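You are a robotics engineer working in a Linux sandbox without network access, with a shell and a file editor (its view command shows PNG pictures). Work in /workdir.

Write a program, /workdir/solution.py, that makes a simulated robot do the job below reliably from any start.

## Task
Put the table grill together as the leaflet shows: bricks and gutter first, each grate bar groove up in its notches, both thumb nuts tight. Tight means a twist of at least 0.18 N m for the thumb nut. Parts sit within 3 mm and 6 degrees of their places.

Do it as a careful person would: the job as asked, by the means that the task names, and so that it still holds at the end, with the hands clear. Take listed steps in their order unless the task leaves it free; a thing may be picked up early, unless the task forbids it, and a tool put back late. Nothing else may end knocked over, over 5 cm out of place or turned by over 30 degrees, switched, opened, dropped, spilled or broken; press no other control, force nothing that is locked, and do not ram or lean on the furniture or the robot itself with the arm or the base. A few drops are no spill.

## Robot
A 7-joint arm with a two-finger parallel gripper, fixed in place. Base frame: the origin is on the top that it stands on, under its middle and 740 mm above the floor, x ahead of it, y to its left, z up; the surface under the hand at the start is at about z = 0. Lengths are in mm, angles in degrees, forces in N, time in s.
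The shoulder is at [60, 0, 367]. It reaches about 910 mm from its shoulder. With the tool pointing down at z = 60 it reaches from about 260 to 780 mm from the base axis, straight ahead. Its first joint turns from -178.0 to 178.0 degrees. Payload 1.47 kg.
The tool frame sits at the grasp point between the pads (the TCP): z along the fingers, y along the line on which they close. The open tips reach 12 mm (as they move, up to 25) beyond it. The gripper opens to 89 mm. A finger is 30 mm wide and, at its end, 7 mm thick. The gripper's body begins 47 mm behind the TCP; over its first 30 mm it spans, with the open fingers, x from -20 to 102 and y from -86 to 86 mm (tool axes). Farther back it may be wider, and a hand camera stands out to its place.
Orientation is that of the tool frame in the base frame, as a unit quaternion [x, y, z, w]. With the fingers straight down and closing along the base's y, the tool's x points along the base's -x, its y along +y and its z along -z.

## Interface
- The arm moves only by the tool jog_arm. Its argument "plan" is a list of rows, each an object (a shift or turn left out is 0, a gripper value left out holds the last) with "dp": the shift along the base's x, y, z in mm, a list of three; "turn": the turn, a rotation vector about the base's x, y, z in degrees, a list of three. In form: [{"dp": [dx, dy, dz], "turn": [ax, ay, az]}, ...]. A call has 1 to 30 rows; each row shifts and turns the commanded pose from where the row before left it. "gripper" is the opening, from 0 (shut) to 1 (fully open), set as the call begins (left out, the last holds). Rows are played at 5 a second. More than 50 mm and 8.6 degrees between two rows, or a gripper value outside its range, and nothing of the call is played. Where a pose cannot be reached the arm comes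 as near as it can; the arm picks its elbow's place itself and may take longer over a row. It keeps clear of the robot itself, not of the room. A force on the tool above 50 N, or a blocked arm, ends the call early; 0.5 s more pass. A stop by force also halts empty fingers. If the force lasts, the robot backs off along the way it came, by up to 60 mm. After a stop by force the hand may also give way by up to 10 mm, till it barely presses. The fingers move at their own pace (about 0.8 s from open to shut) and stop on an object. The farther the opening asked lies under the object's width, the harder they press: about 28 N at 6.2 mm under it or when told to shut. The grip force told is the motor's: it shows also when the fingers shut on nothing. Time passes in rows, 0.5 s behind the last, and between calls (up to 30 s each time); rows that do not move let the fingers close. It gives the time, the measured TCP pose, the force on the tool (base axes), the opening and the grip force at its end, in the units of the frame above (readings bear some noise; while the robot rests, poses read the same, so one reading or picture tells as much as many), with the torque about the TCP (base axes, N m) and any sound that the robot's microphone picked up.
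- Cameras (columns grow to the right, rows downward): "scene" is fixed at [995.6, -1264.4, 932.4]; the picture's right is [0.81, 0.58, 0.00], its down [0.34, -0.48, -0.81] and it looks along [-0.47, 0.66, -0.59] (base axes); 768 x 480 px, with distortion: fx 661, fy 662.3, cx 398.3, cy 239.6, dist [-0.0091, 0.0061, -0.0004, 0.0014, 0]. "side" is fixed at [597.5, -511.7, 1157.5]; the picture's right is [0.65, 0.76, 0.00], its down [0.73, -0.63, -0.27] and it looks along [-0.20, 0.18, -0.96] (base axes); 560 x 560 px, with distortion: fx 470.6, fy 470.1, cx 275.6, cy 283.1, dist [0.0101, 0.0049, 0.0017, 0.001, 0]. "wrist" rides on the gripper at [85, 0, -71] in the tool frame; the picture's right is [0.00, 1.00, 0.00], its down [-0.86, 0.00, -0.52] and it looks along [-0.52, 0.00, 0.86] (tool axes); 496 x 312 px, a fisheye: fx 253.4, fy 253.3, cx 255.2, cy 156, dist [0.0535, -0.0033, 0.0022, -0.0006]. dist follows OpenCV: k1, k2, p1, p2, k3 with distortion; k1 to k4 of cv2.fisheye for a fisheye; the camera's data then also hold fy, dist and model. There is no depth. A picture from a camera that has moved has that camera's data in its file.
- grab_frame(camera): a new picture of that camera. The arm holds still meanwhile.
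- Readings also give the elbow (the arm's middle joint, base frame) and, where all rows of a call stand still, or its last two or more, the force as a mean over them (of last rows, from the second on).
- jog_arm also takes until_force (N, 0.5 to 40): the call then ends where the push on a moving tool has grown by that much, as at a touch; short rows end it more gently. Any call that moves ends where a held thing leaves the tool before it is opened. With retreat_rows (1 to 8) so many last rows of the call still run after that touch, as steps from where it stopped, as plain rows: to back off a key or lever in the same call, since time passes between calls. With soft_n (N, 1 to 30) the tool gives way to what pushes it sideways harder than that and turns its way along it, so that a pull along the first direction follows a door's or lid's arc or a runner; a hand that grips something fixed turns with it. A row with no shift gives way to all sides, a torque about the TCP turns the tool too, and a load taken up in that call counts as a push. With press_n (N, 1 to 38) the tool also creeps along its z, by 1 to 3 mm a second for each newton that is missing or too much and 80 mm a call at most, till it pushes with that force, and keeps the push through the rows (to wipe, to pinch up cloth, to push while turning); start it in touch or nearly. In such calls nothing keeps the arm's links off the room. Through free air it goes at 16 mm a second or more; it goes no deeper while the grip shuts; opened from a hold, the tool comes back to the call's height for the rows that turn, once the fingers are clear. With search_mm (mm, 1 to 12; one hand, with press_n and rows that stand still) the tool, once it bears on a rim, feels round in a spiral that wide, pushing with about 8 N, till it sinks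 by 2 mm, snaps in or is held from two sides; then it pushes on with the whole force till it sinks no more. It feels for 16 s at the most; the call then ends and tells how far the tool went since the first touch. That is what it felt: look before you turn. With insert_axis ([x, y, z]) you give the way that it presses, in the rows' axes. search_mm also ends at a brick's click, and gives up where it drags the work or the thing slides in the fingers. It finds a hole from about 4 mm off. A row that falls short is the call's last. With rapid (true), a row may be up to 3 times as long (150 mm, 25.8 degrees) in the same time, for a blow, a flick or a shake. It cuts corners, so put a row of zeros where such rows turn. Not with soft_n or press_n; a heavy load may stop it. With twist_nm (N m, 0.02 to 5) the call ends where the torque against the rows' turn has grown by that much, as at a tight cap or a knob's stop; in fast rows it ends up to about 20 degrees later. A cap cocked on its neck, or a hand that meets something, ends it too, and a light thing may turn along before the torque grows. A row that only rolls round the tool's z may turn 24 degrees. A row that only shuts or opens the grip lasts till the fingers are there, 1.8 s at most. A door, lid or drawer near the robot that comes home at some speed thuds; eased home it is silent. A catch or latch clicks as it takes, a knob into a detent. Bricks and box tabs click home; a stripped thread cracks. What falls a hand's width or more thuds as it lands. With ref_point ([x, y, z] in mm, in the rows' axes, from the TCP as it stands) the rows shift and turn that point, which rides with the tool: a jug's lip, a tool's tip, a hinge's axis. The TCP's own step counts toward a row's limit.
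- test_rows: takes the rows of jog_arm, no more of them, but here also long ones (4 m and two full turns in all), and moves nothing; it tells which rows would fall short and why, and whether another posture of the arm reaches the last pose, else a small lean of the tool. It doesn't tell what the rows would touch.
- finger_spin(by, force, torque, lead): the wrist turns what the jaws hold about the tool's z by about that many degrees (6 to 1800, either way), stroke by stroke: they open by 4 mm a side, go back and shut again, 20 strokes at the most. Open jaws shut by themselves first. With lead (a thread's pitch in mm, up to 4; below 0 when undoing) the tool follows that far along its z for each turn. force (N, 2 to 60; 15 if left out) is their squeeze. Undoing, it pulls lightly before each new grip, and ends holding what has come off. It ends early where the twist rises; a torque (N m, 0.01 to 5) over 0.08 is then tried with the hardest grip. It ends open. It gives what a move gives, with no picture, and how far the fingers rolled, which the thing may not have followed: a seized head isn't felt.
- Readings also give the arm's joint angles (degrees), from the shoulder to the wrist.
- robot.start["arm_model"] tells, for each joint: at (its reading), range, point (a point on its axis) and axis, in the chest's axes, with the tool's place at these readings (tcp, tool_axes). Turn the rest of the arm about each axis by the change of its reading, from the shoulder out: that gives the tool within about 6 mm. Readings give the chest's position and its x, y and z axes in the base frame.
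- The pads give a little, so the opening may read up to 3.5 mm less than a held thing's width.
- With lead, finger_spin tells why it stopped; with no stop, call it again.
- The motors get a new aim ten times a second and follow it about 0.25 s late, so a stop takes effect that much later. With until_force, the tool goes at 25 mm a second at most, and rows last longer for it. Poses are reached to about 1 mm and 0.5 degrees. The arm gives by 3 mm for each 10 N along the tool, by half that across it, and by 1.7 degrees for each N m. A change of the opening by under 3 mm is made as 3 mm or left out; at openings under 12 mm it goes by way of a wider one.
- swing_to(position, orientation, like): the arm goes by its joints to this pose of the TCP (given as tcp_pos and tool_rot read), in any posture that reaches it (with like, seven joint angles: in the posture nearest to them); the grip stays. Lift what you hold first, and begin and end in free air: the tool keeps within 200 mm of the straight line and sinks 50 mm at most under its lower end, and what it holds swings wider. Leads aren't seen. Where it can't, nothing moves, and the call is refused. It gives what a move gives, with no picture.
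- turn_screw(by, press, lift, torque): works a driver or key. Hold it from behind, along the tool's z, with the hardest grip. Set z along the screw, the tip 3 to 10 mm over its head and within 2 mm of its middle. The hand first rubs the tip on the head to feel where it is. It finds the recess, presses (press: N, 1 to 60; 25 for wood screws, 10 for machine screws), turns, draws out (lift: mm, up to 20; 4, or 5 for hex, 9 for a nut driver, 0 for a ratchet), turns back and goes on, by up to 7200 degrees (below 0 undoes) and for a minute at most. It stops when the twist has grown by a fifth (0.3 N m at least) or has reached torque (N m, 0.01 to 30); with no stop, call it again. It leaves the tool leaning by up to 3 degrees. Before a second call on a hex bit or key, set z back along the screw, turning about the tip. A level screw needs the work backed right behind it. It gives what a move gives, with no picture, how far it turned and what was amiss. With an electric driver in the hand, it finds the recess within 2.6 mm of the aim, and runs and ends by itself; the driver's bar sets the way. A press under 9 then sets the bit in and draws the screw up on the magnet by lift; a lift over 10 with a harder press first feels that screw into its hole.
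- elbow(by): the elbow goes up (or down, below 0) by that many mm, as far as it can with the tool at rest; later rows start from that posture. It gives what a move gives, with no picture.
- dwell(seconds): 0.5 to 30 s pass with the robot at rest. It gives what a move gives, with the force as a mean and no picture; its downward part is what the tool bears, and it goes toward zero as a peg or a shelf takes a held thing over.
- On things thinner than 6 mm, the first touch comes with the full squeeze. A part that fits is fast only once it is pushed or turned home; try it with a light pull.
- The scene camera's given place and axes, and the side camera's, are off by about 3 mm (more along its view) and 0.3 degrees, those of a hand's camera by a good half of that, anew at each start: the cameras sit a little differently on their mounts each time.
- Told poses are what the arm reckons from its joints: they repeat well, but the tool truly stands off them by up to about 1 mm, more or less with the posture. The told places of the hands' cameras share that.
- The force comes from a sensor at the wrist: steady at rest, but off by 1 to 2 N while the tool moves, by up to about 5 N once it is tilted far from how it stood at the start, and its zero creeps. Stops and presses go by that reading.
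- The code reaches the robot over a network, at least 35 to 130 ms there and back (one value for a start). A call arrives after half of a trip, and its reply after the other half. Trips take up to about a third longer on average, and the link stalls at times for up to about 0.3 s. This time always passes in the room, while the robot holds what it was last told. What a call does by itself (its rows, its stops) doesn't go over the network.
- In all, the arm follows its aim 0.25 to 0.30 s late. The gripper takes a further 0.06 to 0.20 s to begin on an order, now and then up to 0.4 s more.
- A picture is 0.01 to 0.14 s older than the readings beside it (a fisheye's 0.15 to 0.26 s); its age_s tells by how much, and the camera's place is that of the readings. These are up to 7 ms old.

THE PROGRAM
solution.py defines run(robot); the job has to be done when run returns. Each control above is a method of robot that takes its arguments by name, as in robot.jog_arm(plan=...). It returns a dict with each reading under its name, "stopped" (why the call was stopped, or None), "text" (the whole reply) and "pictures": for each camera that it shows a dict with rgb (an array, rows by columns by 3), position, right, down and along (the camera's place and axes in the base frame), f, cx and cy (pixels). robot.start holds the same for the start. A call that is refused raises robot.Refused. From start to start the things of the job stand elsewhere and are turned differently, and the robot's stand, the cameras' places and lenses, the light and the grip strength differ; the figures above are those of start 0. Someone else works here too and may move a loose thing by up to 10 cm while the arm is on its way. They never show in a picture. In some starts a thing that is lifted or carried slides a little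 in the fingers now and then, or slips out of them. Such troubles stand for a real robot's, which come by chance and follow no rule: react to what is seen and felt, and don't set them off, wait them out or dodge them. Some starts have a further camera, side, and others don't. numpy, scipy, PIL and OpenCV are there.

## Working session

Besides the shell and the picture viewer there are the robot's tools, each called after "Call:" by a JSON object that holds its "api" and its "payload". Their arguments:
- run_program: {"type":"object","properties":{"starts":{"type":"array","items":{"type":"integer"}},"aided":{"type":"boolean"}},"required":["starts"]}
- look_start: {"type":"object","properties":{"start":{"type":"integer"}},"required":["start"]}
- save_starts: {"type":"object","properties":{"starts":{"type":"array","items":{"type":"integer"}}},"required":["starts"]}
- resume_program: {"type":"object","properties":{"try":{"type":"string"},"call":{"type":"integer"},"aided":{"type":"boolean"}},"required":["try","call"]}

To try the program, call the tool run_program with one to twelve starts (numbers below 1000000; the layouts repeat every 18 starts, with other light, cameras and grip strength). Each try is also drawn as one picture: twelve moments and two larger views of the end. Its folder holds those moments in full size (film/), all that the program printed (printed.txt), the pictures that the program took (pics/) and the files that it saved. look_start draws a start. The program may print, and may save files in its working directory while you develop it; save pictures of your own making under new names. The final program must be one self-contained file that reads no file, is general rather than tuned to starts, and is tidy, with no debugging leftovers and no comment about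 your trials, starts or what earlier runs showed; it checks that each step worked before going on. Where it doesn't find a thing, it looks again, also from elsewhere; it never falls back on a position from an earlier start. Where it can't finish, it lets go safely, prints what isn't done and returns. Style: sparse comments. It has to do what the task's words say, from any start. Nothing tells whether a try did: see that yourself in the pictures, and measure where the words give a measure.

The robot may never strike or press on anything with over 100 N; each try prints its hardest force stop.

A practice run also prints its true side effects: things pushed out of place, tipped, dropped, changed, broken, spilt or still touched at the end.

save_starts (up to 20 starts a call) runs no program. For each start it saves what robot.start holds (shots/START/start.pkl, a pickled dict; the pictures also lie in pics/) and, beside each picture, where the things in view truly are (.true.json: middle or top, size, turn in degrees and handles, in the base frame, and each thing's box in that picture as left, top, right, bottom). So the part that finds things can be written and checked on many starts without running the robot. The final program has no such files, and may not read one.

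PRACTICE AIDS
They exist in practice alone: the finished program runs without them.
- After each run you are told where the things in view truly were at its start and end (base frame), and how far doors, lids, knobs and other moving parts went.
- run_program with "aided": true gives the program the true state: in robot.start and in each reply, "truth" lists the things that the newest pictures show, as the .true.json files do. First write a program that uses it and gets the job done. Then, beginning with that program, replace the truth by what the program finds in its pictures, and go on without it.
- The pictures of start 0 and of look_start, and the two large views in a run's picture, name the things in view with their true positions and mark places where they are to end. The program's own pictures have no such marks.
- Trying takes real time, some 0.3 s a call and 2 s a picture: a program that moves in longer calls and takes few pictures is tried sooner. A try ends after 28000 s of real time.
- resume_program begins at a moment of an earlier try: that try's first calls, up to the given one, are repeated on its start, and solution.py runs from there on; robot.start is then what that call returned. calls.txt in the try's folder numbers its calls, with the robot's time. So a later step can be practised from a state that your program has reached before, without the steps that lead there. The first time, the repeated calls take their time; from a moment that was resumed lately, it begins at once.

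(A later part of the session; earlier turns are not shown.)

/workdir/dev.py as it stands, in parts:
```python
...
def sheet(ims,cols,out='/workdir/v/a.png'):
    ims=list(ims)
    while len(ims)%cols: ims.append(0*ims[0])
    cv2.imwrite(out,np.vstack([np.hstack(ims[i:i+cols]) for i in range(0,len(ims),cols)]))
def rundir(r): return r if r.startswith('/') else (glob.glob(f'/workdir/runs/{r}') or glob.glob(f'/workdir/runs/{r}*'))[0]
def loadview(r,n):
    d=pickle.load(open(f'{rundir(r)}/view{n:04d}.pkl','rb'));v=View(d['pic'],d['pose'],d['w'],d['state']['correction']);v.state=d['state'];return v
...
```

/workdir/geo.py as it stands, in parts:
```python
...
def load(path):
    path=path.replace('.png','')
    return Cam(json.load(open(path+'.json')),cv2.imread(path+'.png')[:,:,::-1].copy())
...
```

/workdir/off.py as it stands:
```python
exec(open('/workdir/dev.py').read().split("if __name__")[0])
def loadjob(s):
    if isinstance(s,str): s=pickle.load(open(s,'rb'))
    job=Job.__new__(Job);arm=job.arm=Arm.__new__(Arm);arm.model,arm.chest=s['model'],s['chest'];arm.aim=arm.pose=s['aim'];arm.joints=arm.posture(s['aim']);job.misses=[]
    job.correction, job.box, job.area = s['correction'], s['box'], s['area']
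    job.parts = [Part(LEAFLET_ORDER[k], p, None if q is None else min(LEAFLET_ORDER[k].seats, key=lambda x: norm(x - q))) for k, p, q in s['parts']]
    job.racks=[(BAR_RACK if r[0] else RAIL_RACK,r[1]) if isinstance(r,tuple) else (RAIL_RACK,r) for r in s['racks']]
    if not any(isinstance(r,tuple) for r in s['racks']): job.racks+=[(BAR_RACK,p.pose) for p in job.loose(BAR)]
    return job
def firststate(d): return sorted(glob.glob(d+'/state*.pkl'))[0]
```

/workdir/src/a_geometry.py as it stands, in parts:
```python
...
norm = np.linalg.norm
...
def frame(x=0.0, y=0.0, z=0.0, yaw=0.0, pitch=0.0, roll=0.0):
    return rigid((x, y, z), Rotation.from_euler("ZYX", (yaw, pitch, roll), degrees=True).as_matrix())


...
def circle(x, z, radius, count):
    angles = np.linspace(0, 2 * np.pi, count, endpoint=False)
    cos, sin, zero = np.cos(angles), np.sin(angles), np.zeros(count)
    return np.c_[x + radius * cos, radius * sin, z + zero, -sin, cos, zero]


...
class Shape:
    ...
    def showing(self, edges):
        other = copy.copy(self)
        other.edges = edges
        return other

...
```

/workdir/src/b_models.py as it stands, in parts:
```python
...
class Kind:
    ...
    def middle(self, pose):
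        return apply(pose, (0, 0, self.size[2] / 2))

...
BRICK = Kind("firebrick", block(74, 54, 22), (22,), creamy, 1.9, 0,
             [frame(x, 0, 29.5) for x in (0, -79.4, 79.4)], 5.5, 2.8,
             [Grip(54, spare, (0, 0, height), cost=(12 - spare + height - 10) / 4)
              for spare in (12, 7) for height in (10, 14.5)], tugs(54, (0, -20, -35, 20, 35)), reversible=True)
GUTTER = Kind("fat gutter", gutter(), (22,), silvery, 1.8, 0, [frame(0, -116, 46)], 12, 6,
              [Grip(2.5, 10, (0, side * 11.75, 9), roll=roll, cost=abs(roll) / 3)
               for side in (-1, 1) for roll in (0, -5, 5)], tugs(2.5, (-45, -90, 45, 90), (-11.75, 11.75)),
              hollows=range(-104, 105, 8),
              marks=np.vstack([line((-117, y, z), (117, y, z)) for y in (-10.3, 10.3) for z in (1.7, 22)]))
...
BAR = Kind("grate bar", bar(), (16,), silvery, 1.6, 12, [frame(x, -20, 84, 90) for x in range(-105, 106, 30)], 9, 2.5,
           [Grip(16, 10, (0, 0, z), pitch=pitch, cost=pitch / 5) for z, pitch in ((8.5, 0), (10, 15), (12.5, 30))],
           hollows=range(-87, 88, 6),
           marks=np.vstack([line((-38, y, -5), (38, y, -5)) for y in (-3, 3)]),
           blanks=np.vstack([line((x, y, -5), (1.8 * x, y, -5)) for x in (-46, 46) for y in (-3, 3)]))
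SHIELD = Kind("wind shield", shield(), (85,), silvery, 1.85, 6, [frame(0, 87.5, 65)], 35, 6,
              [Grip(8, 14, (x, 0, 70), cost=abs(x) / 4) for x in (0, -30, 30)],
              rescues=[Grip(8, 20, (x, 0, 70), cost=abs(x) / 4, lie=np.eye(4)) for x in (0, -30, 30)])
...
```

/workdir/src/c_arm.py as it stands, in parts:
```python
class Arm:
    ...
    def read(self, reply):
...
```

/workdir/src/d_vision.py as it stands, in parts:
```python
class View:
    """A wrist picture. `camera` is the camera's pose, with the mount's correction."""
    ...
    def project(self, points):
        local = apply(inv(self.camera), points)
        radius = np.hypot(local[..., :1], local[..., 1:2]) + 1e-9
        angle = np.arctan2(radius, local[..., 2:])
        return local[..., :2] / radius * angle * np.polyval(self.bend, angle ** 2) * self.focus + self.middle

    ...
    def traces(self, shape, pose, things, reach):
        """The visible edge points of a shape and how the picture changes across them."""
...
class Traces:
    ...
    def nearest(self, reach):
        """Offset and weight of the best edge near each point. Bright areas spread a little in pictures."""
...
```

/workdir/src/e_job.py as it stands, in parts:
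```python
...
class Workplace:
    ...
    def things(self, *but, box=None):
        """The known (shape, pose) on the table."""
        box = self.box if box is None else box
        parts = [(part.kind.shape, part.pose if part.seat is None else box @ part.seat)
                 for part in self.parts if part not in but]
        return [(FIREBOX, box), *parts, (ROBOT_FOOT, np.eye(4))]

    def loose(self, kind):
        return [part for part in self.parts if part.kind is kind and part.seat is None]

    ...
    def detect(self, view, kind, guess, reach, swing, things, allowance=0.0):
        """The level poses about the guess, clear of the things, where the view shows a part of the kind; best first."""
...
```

View /workdir/v/a.png

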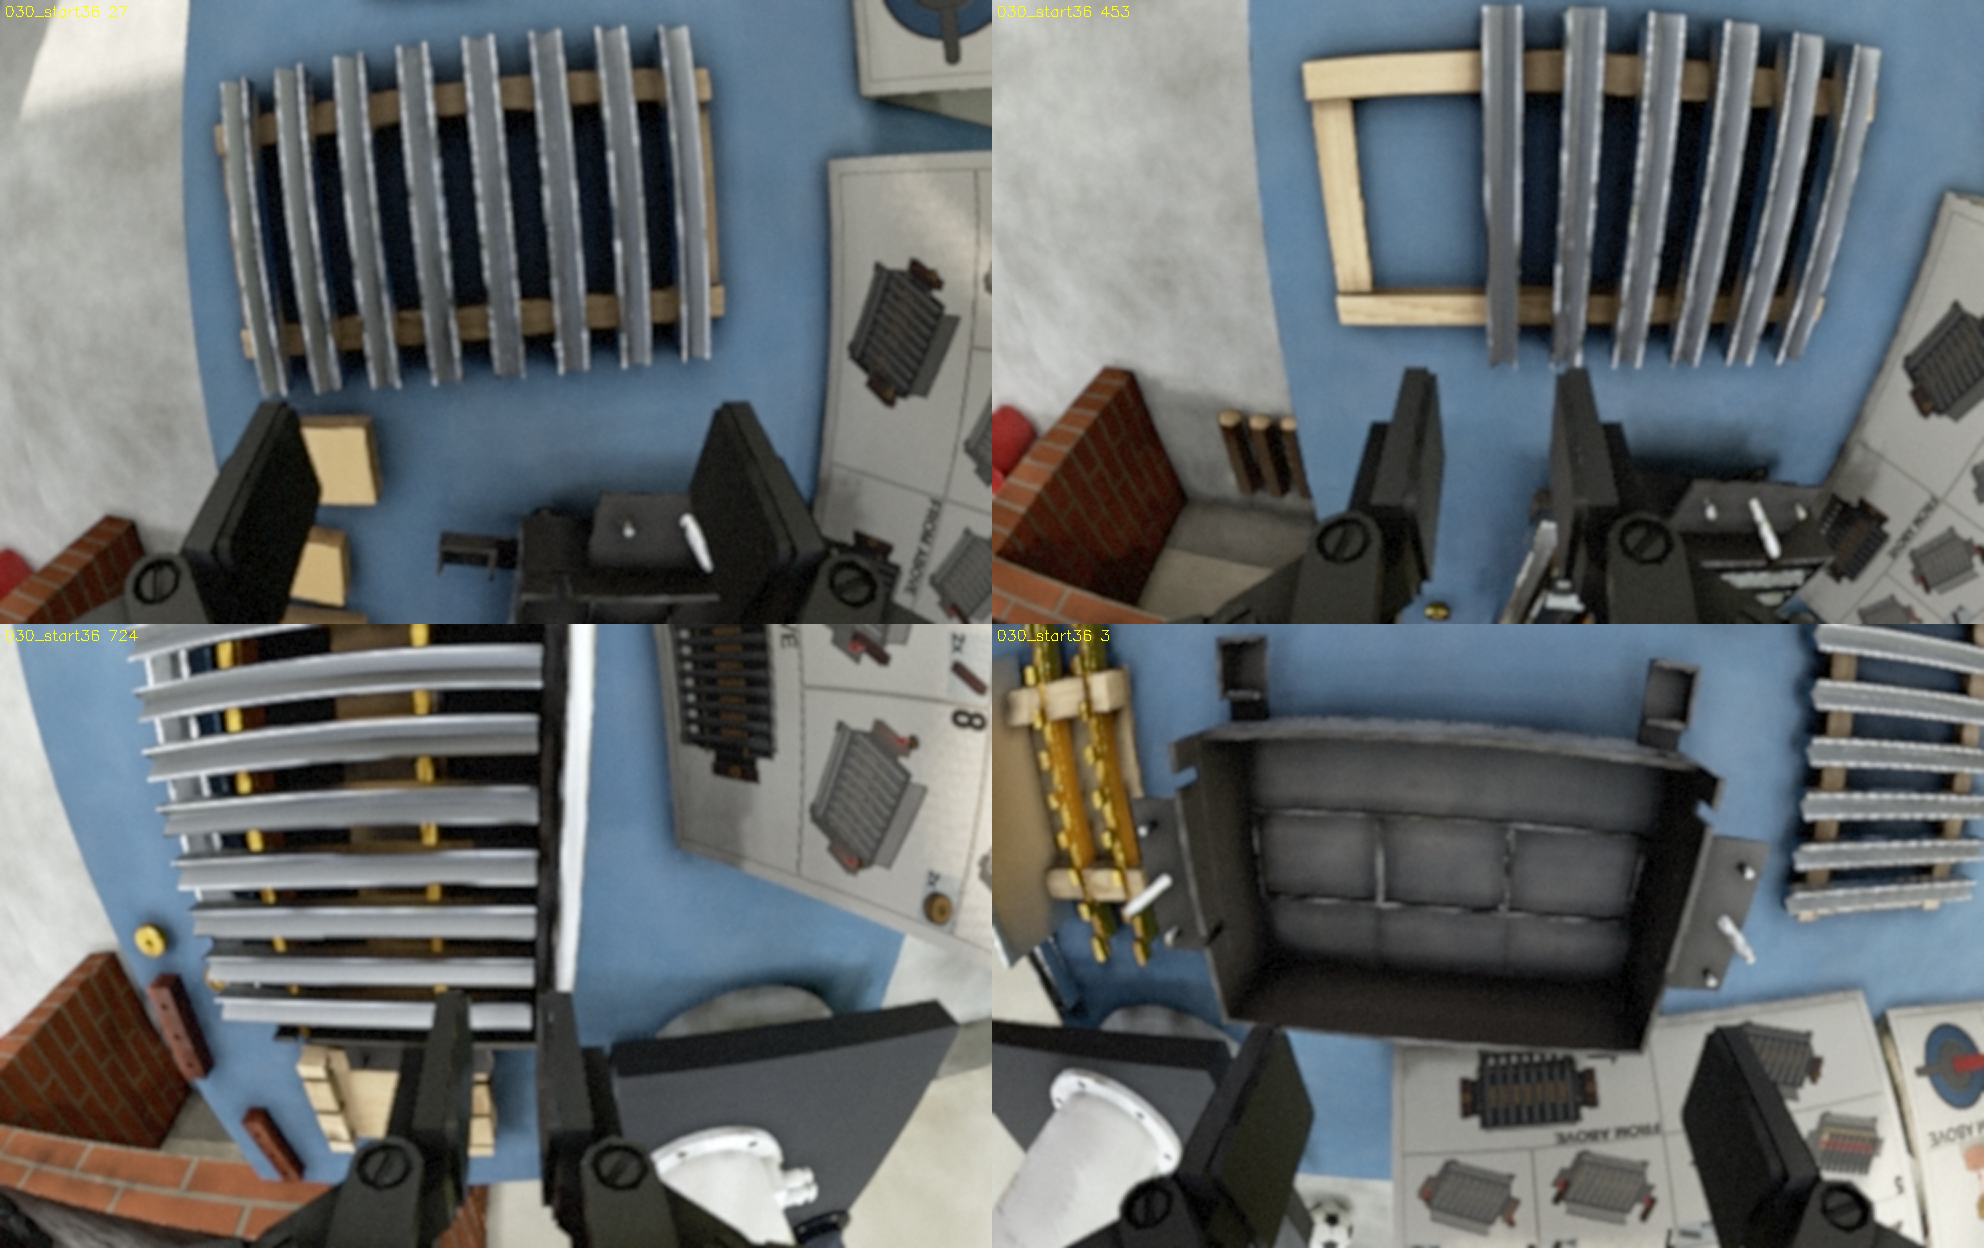

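```bash
cd /workdir; python - <<'EOF'
import glob,re,collections,numpy as np
S=collections.defaultdict(list)
for f in sorted(glob.glob('runs/02[5-9]*/log.txt')+glob.glob('runs/030*/log.txt')):
    L=[l for l in open(f) if not l.startswith('    #') and not l.startswith('  LOOK')]
    for i,l in enumerate(L):
        if l.startswith('  SEATED'):
            j=i-1
            while L[j-1].startswith('  refine') and not L[j-1].startswith('  refine box'): j-=1
            m=re.match(r'  refine (.*) share (\S+) change \[(.*?)\]',L[j])
            if m: S[m.group(1)].append((float(m.group(2)),np.round(np.linalg.norm([float(x) for x in m.group(3).split()][:3]),1),f[5:16],l.split()[1]))
for k,v in S.items(): print(k,len(v),'low',[(a,float(b),c,d) for a,b,c,d in sorted(v)[:3]],'far',[(a,float(b),c,d) for a,b,c,d in sorted(v,key=lambda x:-x[1])[:2]])
EOF
for r in 36 40; do awk '/plan fat gutter/{p=1} p&&!/^    #/{print} /DONE fat/{p=0}' runs/030_start$r/log.txt | grep -E "TRUE|refine|LOWER|TRY|PUT|DRAWN|REFIND" | awk '/TRY/{n++; if(n>2&&n%10){last=$0;next}} /LOWER/{n=0; print last} {print}' | cut -c1-140 | head -24; echo; done
```

```text
firebrick 75 low [(0.05, 1.0, '027_start29', 'False'), (0.55, 0.9, '025_start37', 'True'), (0.55, 0.9, '025_start40', 'True')] far [(0.98, 1.7, '025_start33', 'True'), (0.98, 1.7, '025_start40', 'True')]
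fat gutter 16 low [(0.23, 1.1, '025_start33', 'False'), (0.44, 1.1, '025_start41', 'True'), (0.65, 0.8, '025_start35', 'True')] far [(0.72, 1.7, '025_start34', 'True'), (0.93, 1.5, '030_start33', 'True')]
notched rail 28 low [(0.62, 0.7, '025_start40', 'True'), (0.65, 0.4, '030_start31', 'True'), (0.68, 0.7, '025_start31', 'True')] far [(0.75, 1.4, '030_start29', 'True'), (0.91, 1.2, '030_start23', 'True')]
grate bar 112 low [(0.14, 1.1, '025_start40', 'False'), (0.37, 0.2, '025_start40', 'True'), (0.51, 0.8, '025_start31', 'True')] far [(0.58, 2.0, '025_start40', 'True'), (0.91, 1.8, '030_start40', 'True')]
wind shield 11 low [(0.6, 1.7, '025_start35', 'True'), (0.66, 0.5, '030_start33', 'True'), (0.67, 0.7, '030_start40', 'True')] far [(0.68, 3.1, '025_start34', 'False'), (0.84, 3.0, '030_start36', 'False')]
handle 17 low [(0.63, 0.8, '030_start31', 'True'), (0.73, 1.2, '030_start40', 'True'), (0.77, 0.5, '030_start22', 'True')] far [(0.85, 2.5, '025_start35', 'True'), (0.87, 1.5, '030_start23', 'True')]
thumb nut 4 low [(0.63, 0.7, '025_start35', 'True'), (0.63, 1.5, '025_start35', 'True'), (0.79, 0.9, '025_start38', 'True')] far [(0.63, 1.5, '025_start35', 'True'), (0.79, 0.9, '025_start38', 'True')]
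  refine fat gutter share 0.82 change [ 0.18 -0.52  0.   -0.   -0.   -0.18] at [235.08 106.81   0.  ] 2.47
  refine fat gutter share 0.82 change [-0.94  0.01  0.   -0.   -0.    0.01] at [235.14 106.82   0.  ] 2.48
  refine fat gutter share 0.93 change [-0.01  0.05  0.    0.   -0.   -0.27] at [235.14 106.87   0.  ] 2.20
  TRUE in hand fat gutter [-0.75 11.56 26.68] yaw 0 tilt 7
  refine fat gutter share 0.02 change [ 0.   -0.23  0.05  0.01  0.   -0.07] at [ 368.04 -307.11  155.54] -95.36
  refine box share 0.55 change [ 0.43  0.59  0.    0.   -0.    0.07] at [ 252.14 -295.63    0.06] 84.61
  TRUE in hand fat gutter [-0.7  11.69 26.77] yaw 0 tilt 7
  refine box share 0.76 change [-0.5  -0.13  0.   -0.    0.   -0.06] at [ 252.77 -296.62    0.06] 84.48
  refine box share 0.26 change [ 3.79 -0.1   0.   -0.    0.   -0.02] at [ 255.15 -272.35    0.06] 84.52
  refine box share 0.26 change [ 3.79 -0.1   0.   -0.    0.   -0.02] at [ 255.15 -272.35    0.06] 84.52
  REFIND
  TRY uvz [-0.19 -0.03 17.53] rot [-0.09 -0.24  0.1 ] F [-0.51  0.05  0.8 ] M [-0.02 -0.22  0.  ]
  TRY uvz [-0.2   0.07 18.13] rot [-0.11  0.08  0.1 ] F [ 0.19  0.12 -0.7 ] M [-0.03  0.02 -0.  ]
  TRY uvz [ 0.54 -1.37 17.43] rot [-0.02  0.   -0.07] F [ 0.14  0.62 -1.1 ] M [-0.01 -0.    0.06]
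  TRY uvz [-2.44 -1.75 19.33] rot [ 0.06 -0.07  0.1 ] F [-0.88  1.82 -1.1 ] M [ 0.06 -0.04  0.19]
  TRY uvz [-1.47 -0.25 16.53] rot [-0.01 -0.16 -0.15] F [-0.3  -0.03 -0.6 ] M [-0.01 -0.13  0.  ]
  LOWER False 21
  TRY uvz [ 4.46 -7.29 30.56] rot [-1.63 -0.89  0.23] F [-0.17 -2.43 -2.2 ] M [-0.29 -0.1   0.01]
  TRY uvz [ 4.56 -8.38 33.96] rot [-1.52 -0.88 -0.  ] F [ 0.04 -1.5  -0.6 ] M [ 0.02 -0.04 -0.01]
  TRY uvz [  3.93 -12.26  19.16] rot [-1.72 -1.13  0.11] F [-0.49 -0.15 -1.4 ] M [ 0.03 -0.08  0.  ]
  TRY uvz [  5.56 -10.4   13.76] rot [-1.7  -1.24  0.11] F [-0.39 -0.14 -0.7 ] M [ 0.02 -0.07  0.  ]
  TRY uvz [  3.35 -10.41  10.66] rot [-1.7  -1.24  0.23] F [-0.58 -0.26 -0.6 ] M [ 0.04 -0.1   0.  ]
  TRY uvz [ 3.34 -9.31  8.96] rot [-1.72 -1.13  0.23] F [-0.43  0.26 -0.  ] M [-0.1  -0.11  0.02]
  LOWER True 32

  refine fat gutter share 0.72 change [-0.53  0.47 -0.    0.    0.   -0.21] at [337.84  99.04  -0.  ] 0.92
  refine fat gutter share 0.71 change [-0.97 -0.   -0.    0.    0.    0.  ] at [337.87  99.04  -0.  ] 0.92
  refine fat gutter share 0.92 change [ 0.02  0.95 -0.   -0.    0.    0.13] at [337.87  99.99  -0.  ] 1.05
  TRUE in hand fat gutter [  1.74 -12.47  23.86] yaw -0 tilt 0
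  refine fat gutter share 0.06 change [ 0.   -0.31 -0.43  0.02  0.    0.17] at [ 409.5  -287.84  155.33] 94.13
  refine box share 0.86 change [-0.   -0.17 -0.   -0.    0.   -0.28] at [ 294.36 -297.35    0.04] 94.35
  TRY uvz [-0.08 -0.41 10.43] rot [-0.2  -0.22 -0.22] F [ 0.38 -0.23  0.  ] M [ 0.02 -0.02  0.03]
  TRY uvz [ 0.35 -0.15 10.73] rot [-0.19 -0.06 -0.22] F [ 0.09 -0.11 -0.7 ] M [-0.01  0.02 -0.  ]
  TRY uvz [-0.4  -1.99 11.13] rot [-0.11  0.02 -0.06] F [ 0.38 -0.23 -0.4 ] M [0.   0.15 0.02]
  TRY uvz [-3.1  -1.87 10.93] rot [-0.19 -0.06 -0.22] F [-0.21 -0.08  0.1 ] M [-0.   -0.03  0.02]
  TRY uvz [-1.69 -0.48 11.03] rot [-0.19 -0.06 -0.22] F [ 0.1  -0.01  0.2 ] M [-0.02  0.14  0.01]
  LOWER False 21
  TRY uvz [-0.41 -0.64 -1.14] rot [-0.02 -0.25 -0.17] F [-0.01 -0.1  -0.6 ] M [-0.05  0.01  0.02]
  TRY uvz [-1.69 -0.48 11.03] rot [-0.19 -0.06 -0.22] F [ 0.1  -0.01  0.2 ] M [-0.02  0.14  0.01]
  LOWER True 1
PUT BACK
  refine fat gutter share 0.65 change [-0.55  0.11 -0.    0.    0.   -0.44] at [343.32  97.14  -0.  ] 0.48
  refine fat gutter share 0.78 change [-3.01  0.04 -0.    0.    0.   -0.02] at [336.3   97.11  -0.  ] 0.46
  refine fat gutter share 0.93 change [ 0.    1.27 -0.   -0.    0.    0.05] at [336.3   98.39  -0.  ] 0.51
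  TRUE in hand fat gutter [  2.73 -12.6   23.46] yaw -0 tilt 0
  refine fat gutter share 0.06 change [ 0.   -0.16 -0.3   0.01  0.    0.17] at [ 409.85 -288.01  154.97] 94.29
  refine box share 0.80 change [ 0.75 -0.72 -0.   -0.    0.   -0.28] at [ 294.85 -296.56    0.04] 94.34
  TRY uvz [-0.04  0.03 10.86] rot [ 0.13  0.09 -0.05] F [-0.11 -0.09 -0.1 ] M [-0.01 -0.1   0.01]
  TRY uvz [ 0.33 -0.3  10.97] rot [ 0.13  0.09 -0.05] F [-0.31 -0.18 -0.7 ] M [-0.03 -0.07 -0.01]
```

```bash
cd /workdir; cat > ins.py <<'EOF'
import glob,re,sys,numpy as np
for name in sys.argv[2:]:
  print(name)
  for f in sorted(sum((glob.glob(f'runs/{p}*/log.txt') for p in sys.argv[1].split(',')),[])):
    L=[l for l in open(f) if not l.startswith('    #')]
    for i,l in enumerate(L):
        if l.startswith('  INHAND') and name in l:
            t=[x for x in L[i-4:i] if 'TRUE in hand' in x and name in x]
            j=i
            while j<len(L)-1 and not L[j].startswith('  LOWER'): j+=1
            tr=[x for x in L[i:j] if 'TRY' in x]; b=[x for x in L[i:j] if 'refine box' in x]
            if not tr: continue
            sq=lambda s:re.sub(r' +',' ',s)
            print(f[5:16],sq(t[-1].split(name)[1].strip()) if t else '', '|',sq(L[i-1].split('share')[1].split('at')[0]).replace('change',''),'| box',b[0].split('share')[1].split()[0],b[0].split(']')[0].split()[-1],'|',sq(tr[-1].split('uvz')[1].split('rot')[0]),L[j].split()[1][0],L[j].split()[2])
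EOF
python ins.py 025,030 gutter shield
```

```text
gutter
025_start31 [ 1.51 -11.35 23.15] yaw -0 tilt 0 |  0.06  [ 0. 0.34 -0.35 -0.02 0.01 0.04]  | box 0.71 -0.03 |  [ 0.23 -0.2 0.29]  T 1
025_start33 [ 0.14 11.94 25.18] yaw -1 tilt 0 |  0.06  [-0. -0.42 0.61 0.02 -0.01 -0.03]  | box 0.82 -0.07 |  [-0.08 -0.41 1.82]  T 1
025_start34 [ 0.45 10.93 23.03] yaw 0 tilt 0 |  0.08  [-0. 0.1 1.07 -0.04 -0.04 -0.21]  | box 0.80 -0.03 |  [-0.3 0.44 -1.31]  T 1
025_start35 [-2.13 10.55 22.7 ] yaw -0 tilt 0 |  0.06  [-0. 0.35 0.73 0. -0.03 -0.03]  | box 0.78 -0.03 |  [-0.02 -0.04 -0.82]  T 2
025_start38 [ 1.64 -12.02 23. ] yaw -0 tilt 0 |  0.06  [-0. 0.09 0.15 0.04 -0.01 0.31]  | box 0.85 -0.04 |  [-0.12 -0.19 -0.13]  T 2
025_start40 [ 0.18 11.85 22.8 ] yaw 0 tilt 0 |  0.07  [-0. -0.12 0.54 0.01 -0.02 0.24]  | box 0.82 -0.17 |  [ 0.91 -1.26 0.91]  T 13
025_start41 [-1.9 12.46 23.38] yaw 0 tilt 0 |  0.07  [-0. 0.02 0.87 0.01 -0.03 0.13]  | box 0.86 -0.12 |  [-0.16 -0.3 -0.72]  T 1
030_start22 [-1.19 10.97 23.53] yaw 0 tilt 0 |  0.06  [-0. 0.29 0.63 0. -0.03 0.15]  | box 0.79 -0.12 |  [-0.11 -0.17 -0.69]  T 1
030_start23 [ 0.98 11.72 24.02] yaw -0 tilt 0 |  0.07  [-0. -0.19 0.96 0.02 -0.04 -0.18]  | box 0.79 -0.08 |  [ 0.65 -0.57 1. ]  T 5
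030_start29 [ 0.38 11.73 21.38] yaw -1 tilt 0 |  0.07  [-0. 0.18 0.82 0.01 -0.02 0.32]  | box 0.87 -0.05 |  [ 0.09 -0.01 0.08]  T 1
030_start31 [ 1.98 -11.29 23.19] yaw 0 tilt 0 |  0.06  [ 0. -0.01 -0.52 -0.01 0.01 0.18]  | box 0.68 -0.04 |  [0.4 0.42 0.75]  T 3
030_start33 [-0.23 11.88 25.47] yaw 0 tilt 0 |  0.06  [-0. -0.09 1.33 0.02 -0.05 0.05]  | box 0.80 -0.08 |  [-0.17 0.42 0.24]  T 1
030_start36 [-0.75 11.56 26.68] yaw 0 tilt 7 |  0.02  [ 0. -0.23 0.05 0.01 0. -0.07]  | box 0.55 0.07 |  [-1.47 -0.25 16.53]  F 21
030_start36 [-1.23 11.73 23.07] yaw 0 tilt 0 |  0.08  [ 0. 0.28 -0.73 -0.02 0.02 -0.06]  | box 0.58 0.08 |  [-1.15 -0.38 3.03]  T 4
030_start40 [ 1.74 -12.47 23.86] yaw -0 tilt 0 |  0.06  [ 0. -0.31 -0.43 0.02 0. 0.17]  | box 0.86 -0.28 |  [-1.69 -0.48 11.03]  F 21
030_start40 [ 2.73 -12.6 23.46] yaw -0 tilt 0 |  0.06  [ 0. -0.16 -0.3 0.01 0. 0.17]  | box 0.80 -0.28 |  [-1.63 0.15 -0.54]  T 9
030_start41 [-0.62 12.34 21.18] yaw 0 tilt 0 |  0.07  [-0. -0.17 0.79 0.02 -0.02 0.2 ]  | box 0.88 -0.1 |  [ 0.57 -0.02 -0.02]  T 1
shield
025_start34 [ 2.67 -0.37 50. ] yaw 0 tilt 0 |  0.02  [-0. -0.15 0.03 0. 0. 0.01]  | box 0.85 0.07 |  [ 1.71 -0.5 0.03]  T 5
025_start35 [ 2.68 -0.76 49.7 ] yaw -0 tilt 0 |  0.02  [-0. 0.14 0.2 -0. -0.01 0.11]  | box 0.58 0.03 |  [ 2.18 -0.86 1.13]  T 15
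025_start38 [ 1. -0.26 50.6 ] yaw -0 tilt 0 |  0.02  [-0. 0.01 0.16 -0. -0.01 0.21]  | box 0.72 0.04 |  [-1.93 -0.58 34.07]  F 21
025_start38 [-0.03 -0.53 49.9 ] yaw -0 tilt 1 |  0.02  [-0. -0.03 0.17 0. -0.01 0.15]  | box 0.64 0.06 |  [-1.63 -0.44 32.86]  F 21
025_start38 [ 0.33 0.27 49. ] yaw -0 tilt 0 |  0.02  [-0. -0. 0.22 -0. -0.01 0.18]  | box 0.66 0.05 |  [1.38 0.02 0.02]  T 8
030_start22 [-0.98 -0.54 50.9 ] yaw 1 tilt 0 |  0.02  [-0. 0.44 0.15 -0.01 -0.01 0.13]  | box 0.63 -0.01 |  [0.69 0.25 0.43]  T 3
030_start23 [ 0.08 -0.7 50.3 ] yaw -0 tilt 0 |  0.02  [-0. 0.09 0.21 -0. -0.01 -0.1 ]  | box 0.71 0.06 |  [-1.81 -0.32 32.53]  F 21
030_start23 [ 0.98 -0.29 50.4 ] yaw -0 tilt 0 |  0.02  [-0. 0.23 0.2 -0. -0.01 -0.13]  | box 0.74 0.04 |  [0.46 0.24 0.14]  T 4
030_start29 [-28.81 -0.26 50.62] yaw -0 tilt 0 |  0.66  [ 0.03 -0.14 0.12 0. -0. -0.16]  | box 0.73 -0.02 |  [ 0.88 -0.49 0.14]  T 12
030_start31 [ 1.4 0.16 51.9 ] yaw 0 tilt 0 |  0.02  [ 0. -0.26 -0.05 0.01 0. 0.1 ]  | box 0.53 -0.02 |  [0.79 0.19 0.79]  T 4
030_start33 [ 2.5 0.09 50.1 ] yaw 0 tilt 0 |  0.02  [-0. 0. 0.04 -0. -0. 0.13]  | box 0.61 0.07 |  [0.52 0.51 0.36]  T 3
030_start36 [-0.69 -0.07 52.2 ] yaw 0 tilt 0 |  0.02  [-0. 0.03 0.09 -0. -0. 0.01]  | box 0.62 0.09 |  [-0.41 0.1 0.02]  T 1
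030_start40 [ 2. -0.1 50.61] yaw -1 tilt 0 |  0.02  [ 0. 0.02 -0.02 -0. -0. 0.02]  | box 0.63 0.06 |  [-1.68 -0.26 39.92]  F 21
030_start40 [-0.89 -0.34 50.2 ] yaw -1 tilt 0 |  0.02  [-0. 0.04 -0.02 -0. -0. 0.02]  | box 0.58 0.12 |  [-0.95 0.09 32.41]  F 21
030_start40 [-0.26 0.17 54.6 ] yaw 0 tilt 0 |  0.02  [-0. -0.04 0.26 0. -0.01 0.05]  | box 0.51 0.12 |  [ 0.75 -0.71 3.83]  T 5
030_start41 [ 1. 0.24 50.7 ] yaw 0 tilt 1 |  0.02  [-0. 0.04 0.16 -0. -0.01 0.05]  | box 0.80 -0.07 |  [-0.05 0.37 0.14]  T 4
```

```bash
cd /workdir; cat > bias.py <<'EOF'
exec(open('/workdir/off.py').read())
import re
def picks(pats,kind):
    for d in sorted(sum((glob.glob(f'/workdir/runs/{p}*') for p in pats),[])):
        L=[l for l in open(d+'/log.txt') if not l.startswith('    #')]
        for i,l in enumerate(L):
            if l.startswith('  plan '+kind.name) and L[i+1].startswith('  LOOK'):
                n=int(L[i+1].split()[1]); D=pickle.load(open(f'{d}/view{n:04d}.pkl','rb'))
                if not D.get('truth'): continue
                v=View(D['pic'],D['pose'],D['w'],D['state']['correction']); job=loadjob(D['state'])
                T=[t for t in D['truth'] if kind.name in t['name'] and t['tilt']<3]
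                if not T: continue
                part=max(job.loose(kind), key=lambda each: norm(each.pose[:2, 3]))
                t=min(T,key=lambda t:norm(np.array(t['centre'])-kind.middle(part.pose)))
                if norm(np.array(t['centre'])-kind.middle(part.pose))>12: continue
                yield d.split('/')[-1],n,v,job,part,t
def err(v,kind,pose,t):
    e=kind.middle(pose)-t['centre']; a=pose[:3,0]*np.sign(pose[:3,0]@v.tool[:3,0]); return np.array([e@a,e@np.cross((0,0,1),a)])
if __name__=='__main__':
  for kind in (SHIELD,GUTTER,BAR):
    E=[]
    for name,n,v,job,part,t in picks(('025','028','030'),kind):
        f=job.detect(v,kind,part.pose,20,8,job.things(part),0.3)
        E.append(err(v,kind,f[0],t) if f else (np.nan,np.nan))
        if kind is not BAR or not f or np.abs(E[-1]).max()>2: print(kind.name,name,n,E[-1])
    print(kind.name,len(E),np.nanmean(E,0),np.nanstd(E,0))
EOF
python bias.py
```

```text
wind shield 025_start31 475 (nan, nan)
wind shield 025_start31 485 (nan, nan)
wind shield 025_start31 495 (nan, nan)
wind shield 025_start31 505 (nan, nan)
wind shield 025_start31 515 (nan, nan)
wind shield 025_start31 525 (nan, nan)
wind shield 025_start31 535 (nan, nan)
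wind shield 025_start31 545 (nan, nan)
wind shield 025_start34 438 (nan, nan)
wind shield 025_start34 448 [-1.67 -0.35]
wind shield 025_start34 491 (nan, nan)
wind shield 025_start35 357 [-1.3  -1.81]
wind shield 025_start35 367 [-1.63 -1.38]
wind shield 025_start38 371 [-1.04 -1.09]
wind shield 025_start38 459 [-1.27 -3.99]
wind shield 025_start38 469 [-1.52 -3.31]
wind shield 025_start38 566 [-0.73 -0.75]
wind shield 025_start41 400 (nan, nan)
wind shield 025_start41 410 (nan, nan)
wind shield 025_start41 420 (nan, nan)
wind shield 025_start41 430 (nan, nan)
wind shield 025_start41 440 (nan, nan)
wind shield 025_start41 450 (nan, nan)
wind shield 025_start41 460 (nan, nan)
wind shield 025_start41 470 (nan, nan)
wind shield 028_start30 384 [-0.19 -1.69]
wind shield 030_start22 410 [-0.67 -2.14]
wind shield 030_start23 392 [-0.44 -1.62]
wind shield 030_start23 480 [-0.29 -1.96]
wind shield 030_start29 444 [-1.11  1.57]
wind shield 030_start31 430 [-0.01 -1.15]
wind shield 030_start33 413 [-1.15 -0.9 ]
wind shield 030_start36 701 [-0.1   0.02]
wind shield 030_start40 810 [-0.28 -1.46]
wind shield 030_start40 896 [-0.55 -2.19]
wind shield 030_start40 906 [-0.05 -1.9 ]
wind shield 030_start40 992 [0.92 0.52]
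wind shield 030_start41 462 [-0.25  1.79]
wind shield 38 [-0.67 -1.19] [0.65 1.38]
fat gutter 025_start30 108 (nan, nan)
fat gutter 025_start30 115 [ 8.81 -0.2 ]
fat gutter 025_start30 119 (nan, nan)
fat gutter 025_start30 126 [11.3  -0.16]
fat gutter 025_start30 130 (nan, nan)
fat gutter 025_start30 137 (nan, nan)
fat gutter 025_start31 136 [0.93 0.26]
fat gutter 025_start31 146 [0.99 0.07]
fat gutter 025_start32 135 [ 2.98 -0.88]
fat gutter 025_start32 145 [ 3.28 -0.24]
fat gutter 025_start32 156 [ 2.85 -0.67]
fat gutter 025_start32 167 [ 2.59 -0.82]
fat gutter 025_start33 94 [0.07 0.05]
fat gutter 025_start33 104 [-0.18  0.35]
fat gutter 025_start33 135 (nan, nan)
fat gutter 025_start34 126 [-0.63 -0.37]
fat gutter 025_start34 136 [-0.61 -0.41]
fat gutter 025_start35 94 [ 1.69 -0.42]
fat gutter 025_start35 104 [ 0.77 -0.17]
fat gutter 025_start37 122 (nan, nan)
fat gutter 025_start37 132 (nan, nan)
fat gutter 025_start37 142 (nan, nan)
fat gutter 025_start37 152 (nan, nan)
fat gutter 025_start37 162 (nan, nan)
fat gutter 025_start37 172 (nan, nan)
fat gutter 025_start37 182 (nan, nan)
fat gutter 025_start37 192 (nan, nan)
fat gutter 025_start38 102 [0.3 0.2]
fat gutter 025_start40 142 [ 0.31 -0.7 ]
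fat gutter 025_start40 152 [ 0.41 -0.77]
fat gutter 025_start41 97 (nan, nan)
fat gutter 025_start41 107 [ 0.96 -0.06]
fat gutter 025_start41 117 [ 0.86 -0.13]
fat gutter 028_start30 128 [0.97 0.12]
fat gutter 028_start32 89 [ 2.87 -0.32]
fat gutter 028_start33 97 [ 0.14 -0.03]
fat gutter 028_start36 96 [ 0.04 -0.01]
fat gutter 028_start37 134 [-1.15 -0.66]
fat gutter 030_start22 137 [-0.11 -1.16]
fat gutter 030_start23 105 [ 0.42 -1.06]
fat gutter 030_start29 189 [-1.26 -0.15]
fat gutter 030_start31 139 [ 1.21 -0.06]
fat gutter 030_start33 111 [0.29 0.2 ]
fat gutter 030_start36 118 [ 0.14 -0.19]
fat gutter 030_start36 311 [-0.1   0.81]
fat gutter 030_start40 324 [-0.13  0.04]
fat gutter 030_start40 410 [-1.7  -0.87]
fat gutter 030_start41 192 [0.95 0.4 ]
fat gutter 48 [ 1.18 -0.24] [2.53 0.44]
grate bar 025_start31 326 (nan, nan)
grate bar 025_start31 355 (nan, nan)
grate bar 025_start31 362 (nan, nan)
grate bar 025_start31 369 (nan, nan)
grate bar 025_start31 376 (nan, nan)
grate bar 025_start31 383 (nan, nan)
grate bar 025_start40 432 [2.1  0.41]
grate bar 030_start22 249 [ 0.44 -2.09]
grate bar 030_start22 318 [ 0.76 -2.07]
grate bar 030_start22 364 [ 1.35 -2.01]
grate bar 030_start23 187 [-0.01 -2.47]
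grate bar 030_start36 453 (nan, nan)
grate bar 137 [ 0.13 -0.08] [0.74 0.88]
```

```bash
cd /workdir; rm -f v/a.png; cat > t2.py <<'EOF'
exec(open('/workdir/off.py').read())
ims=[]
for r,n in (('030_start36',27),('030_start36',453),('030_start22',249)):
    D=pickle.load(open(f'{rundir(r)}/view{n:04d}.pkl','rb')); v=loadview(r,n)
    T=[t for t in D['truth'] if 'bar' in t['name'] and t['centre'][2]<30]
    items=[(BAR.shape,frame(*t['centre'][:2],12,t['yaw']+90)) for t in T]
    s=5
    im=cv2.resize(np.ascontiguousarray(v.image[:,:,::-1]).astype('u1'),None,fx=s,fy=s,interpolation=cv2.INTER_CUBIC)
    for sh,p in items:
        tr=v.traces(sh,p,[],1.2)
        if not tr: continue
        o,w=tr.nearest(1.2)
        for q,a,b in zip(v.project(tr.points),o,w):
            cv2.circle(im,tuple(np.round(q*s+(s-1)/2).astype(int)),1,(0,255,0) if abs(a)<1 and b>0.2 else (0,0,255) if b>0.2 else (255,0,255),-1)
    x0=int(v.project(np.array([T[len(T)//2]['centre']]))[0,0]*s)
    x0=min(max(x0-330,0),im.shape[1]-660); ims.append(im[:1000,x0:x0+660])
sheet(ims,3)
EOF
python t2.py
```

```text
(no output)
```

View /workdir/v/a.png

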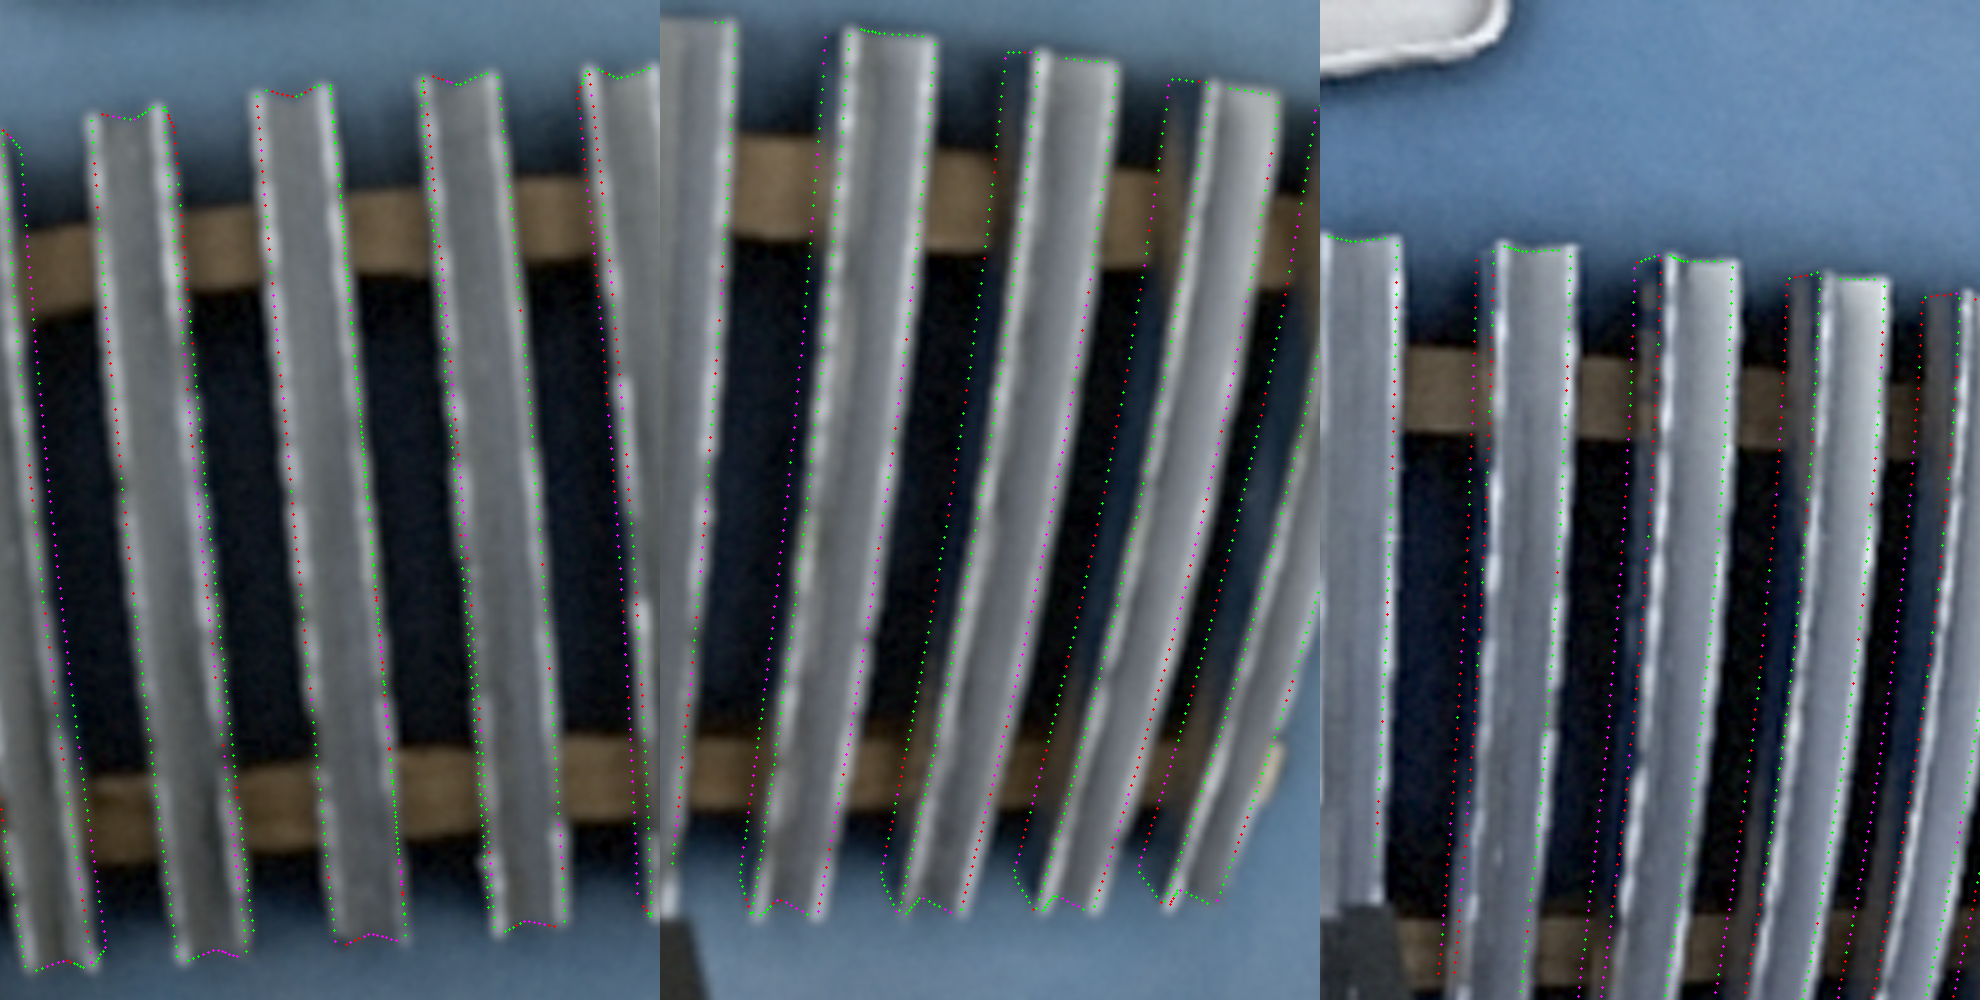

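```bash
cd /workdir; cat > t2.py <<'EOF'
exec(open('/workdir/off.py').read())
import os
def tpose(kind,t): return frame(*t['centre'][:2],kind.rest,t['yaw']+(90 if kind is BAR else 0))
for d in sorted(glob.glob('runs/030*')+glob.glob('runs/025_start3[0-9]')):
    out=[]
    for kind,ns in ((BAR,range(15,30)),(BRICK,range(15,16)),(GUTTER,range(15,30)),(SHIELD,range(15,30))):
        R=[];P=[];W=[]
        for n in ns:
            f=f'{d}/view{n:04d}.pkl'
            if not os.path.exists(f): continue
            D=pickle.load(open(f,'rb')); v=View(D['pic'],D['pose'],D['w'],D['state']['correction'])
            for t in D['truth'] or ():
                if kind.name not in t['name']: continue
                p=tpose(kind,t); e=kind.shape.edges; top=e[(e[:,2]>e[:,2].max()-0.1)&(np.abs(e[:,3])>0.99)]
                if norm(p[:2,3]-v.camera[:2,3])>150: continue
                o=[]
                for sg in (-1,1):
                    tr=v.traces(kind.shape.showing(top[top[:,1]*sg>0]),p,[],3)
                    if not tr or len(tr.points)<15: break
                    dirn=np.sign(tr.gain@p[:3,1])*sg
                    S=np.where(dirn[:,None,None]>0,tr.slope,-tr.slope[:,::-1])
                    g=-S.sum(2).mean(0); k=g.argmax(); o.append(tr.offsets[k]); P.append(g[k]/3); W.append((g>g[k]/2).sum()/4)
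                if len(o)==2: R.append(np.mean(o))
        out.append(f'{kind.name[-6:]} {np.median(R):.2f} pk {np.median(P):3.0f} w {np.median(W):.1f}' if R else ' '*26)
    print(d[5:],' | '.join(out))
EOF
python t2.py
```

```text
025_start30 te bar 0.62 pk  55 w 2.5 | ebrick 0.25 pk  51 w 2.1 |                            | shield -0.62 pk  62 w 2.4
025_start31 te bar 0.88 pk  45 w 2.4 | ebrick 0.25 pk  38 w 2.2 | gutter 0.50 pk  59 w 2.2 | shield -0.94 pk  46 w 2.8
025_start32 te bar 1.00 pk  41 w 2.8 | ebrick 0.62 pk  40 w 2.5 |                            |                           
025_start33 te bar 0.44 pk  65 w 2.2 | ebrick 0.25 pk  57 w 2.0 | gutter 0.25 pk  60 w 2.1 | shield -0.75 pk  55 w 2.4
025_start34 te bar 0.50 pk  60 w 2.0 | ebrick 0.12 pk  65 w 2.0 |                            | shield -1.00 pk  56 w 2.5
025_start35 te bar 0.38 pk  71 w 2.0 | ebrick 0.12 pk  64 w 2.0 |                            | shield -0.88 pk  68 w 2.2
025_start36 te bar 1.00 pk  41 w 2.8 | ebrick 0.50 pk  45 w 2.8 | gutter 0.62 pk  43 w 2.9 | shield -0.56 pk  46 w 3.1
025_start37 te bar 0.25 pk  82 w 1.8 | ebrick 0.00 pk  73 w 1.8 | gutter 0.12 pk 109 w 1.8 | shield -1.00 pk  78 w 2.4
025_start38 te bar 0.38 pk  74 w 2.0 | ebrick 0.00 pk  66 w 2.0 | gutter 0.12 pk  93 w 1.9 | shield -0.81 pk  65 w 2.2
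025_start39 te bar 0.62 pk  55 w 2.2 | ebrick 0.38 pk  52 w 2.0 | gutter 0.50 pk  55 w 2.4 | shield -0.75 pk  57 w 2.5
030_start22 te bar 0.50 pk  71 w 2.0 | ebrick 0.12 pk  68 w 2.0 |                            | shield -0.75 pk  45 w 2.5
030_start23 te bar 0.56 pk  64 w 2.2 | ebrick 0.12 pk  62 w 2.1 |                            |                           
030_start29 te bar 0.25 pk  78 w 1.8 | ebrick 0.00 pk  72 w 1.8 | gutter 0.12 pk  81 w 1.8 | shield -0.62 pk  62 w 2.4
030_start31 te bar 0.88 pk  47 w 2.2 | ebrick 0.25 pk  39 w 2.2 | gutter 0.62 pk  58 w 2.4 | shield -1.00 pk  45 w 2.9
030_start33 te bar 0.50 pk  66 w 2.4 | ebrick 0.25 pk  57 w 2.1 | gutter 0.25 pk  63 w 2.2 | shield -0.88 pk  54 w 2.2
030_start36 te bar 1.00 pk  40 w 2.8 | ebrick 0.62 pk  45 w 2.6 | gutter 0.75 pk  45 w 3.0 | shield -0.69 pk  45 w 3.0
030_start40 te bar 0.44 pk  63 w 2.0 | ebrick 0.00 pk  60 w 1.9 |                            | shield -0.88 pk  52 w 2.2
030_start41 te bar 0.38 pk  84 w 2.0 | ebrick 0.12 pk  75 w 1.8 |                            |                           
```

```bash
cd /workdir; for g in 1.0 2.2; do sed "s|v=View(D\['pic'\],D\['pose'\],D\['w'\],D\['state'\]\['correction'\])|&; v.image=(255*(D['pic']['rgb']/255)**$g).astype('f4')|; s|glob.glob('runs/030\*')+glob.glob('runs/025_start3\[0-9\]')|glob.glob('runs/025_start3[0-9]')|; s|o.append(tr.offsets\[k\])|k=min(max(k,1),len(g)-2); o.append(tr.offsets[k]+0.125*(g[k-1]-g[k+1])/(g[k-1]-2*g[k]+g[k+1]))|" t2.py > t3.py; echo gamma $g; python t3.py 2>/dev/null | sed 's/ pk *[0-9]*//g'; done
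```

```text
gamma 1.0
025_start30 te bar 0.45 w 2.2 | ebrick 0.05 w 2.1 |                            | shield -0.86 w 2.5
025_start31 te bar 0.64 w 2.2 | ebrick 0.10 w 2.5 | gutter 0.28 w 2.2 | shield -1.15 w 2.8
025_start32 te bar 0.88 w 2.5 | ebrick 0.39 w 2.8 |                            |                           
025_start33 te bar 0.29 w 2.1 | ebrick 0.10 w 2.0 | gutter 0.15 w 2.1 | shield -0.96 w 2.2
025_start34 te bar 0.38 w 2.0 | ebrick -0.04 w 2.0 |                            | shield -1.10 w 2.2
025_start35 te bar 0.27 w 1.8 | ebrick -0.00 w 1.9 |                            | shield -0.95 w 2.1
025_start36 te bar 0.81 w 2.5 | ebrick 0.36 w 2.8 | gutter 0.50 w 2.9 | shield -0.81 w 3.0
025_start37 te bar 0.17 w 1.8 | ebrick -0.09 w 1.8 | gutter 0.09 w 1.8 | shield -1.15 w 2.2
025_start38 te bar 0.25 w 1.8 | ebrick -0.07 w 1.8 | gutter -0.08 w 1.8 | shield -0.96 w 2.2
025_start39 te bar 0.41 w 2.0 | ebrick 0.10 w 2.1 | gutter 0.20 w 2.2 | shield -0.91 w 2.5
gamma 2.2
025_start30 te bar 0.09 w 1.8 | ebrick -0.31 w 2.0 |                            | shield -1.25 w 2.2
025_start31 te bar 0.27 w 1.8 | ebrick -0.22 w 2.2 | gutter -0.19 w 1.8 | shield -1.67 w 2.5
025_start32 te bar 0.31 w 2.1 | ebrick -0.17 w 2.5 |                            |                           
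025_start33 te bar -0.05 w 1.6 | ebrick -0.27 w 1.8 | gutter -0.16 w 1.9 | shield -1.29 w 2.0
025_start34 te bar 0.19 w 1.5 | ebrick -0.30 w 2.0 |                            | shield -1.44 w 2.4
025_start35 te bar 0.05 w 1.4 | ebrick -0.30 w 1.8 |                            | shield -1.29 w 1.9
025_start36 te bar 0.34 w 2.0 | ebrick -0.21 w 2.5 | gutter -0.08 w 2.4 | shield -1.32 w 2.8
025_start37 te bar -0.03 w 1.2 | ebrick -0.33 w 1.6 | gutter -0.13 w 1.5 | shield -1.53 w 2.1
025_start38 te bar 0.03 w 1.2 | ebrick -0.30 w 1.6 | gutter -0.34 w 1.5 | shield -1.38 w 2.0
025_start39 te bar 0.09 w 1.5 | ebrick -0.30 w 1.9 | gutter -0.21 w 1.8 | shield -1.39 w 2.1
```

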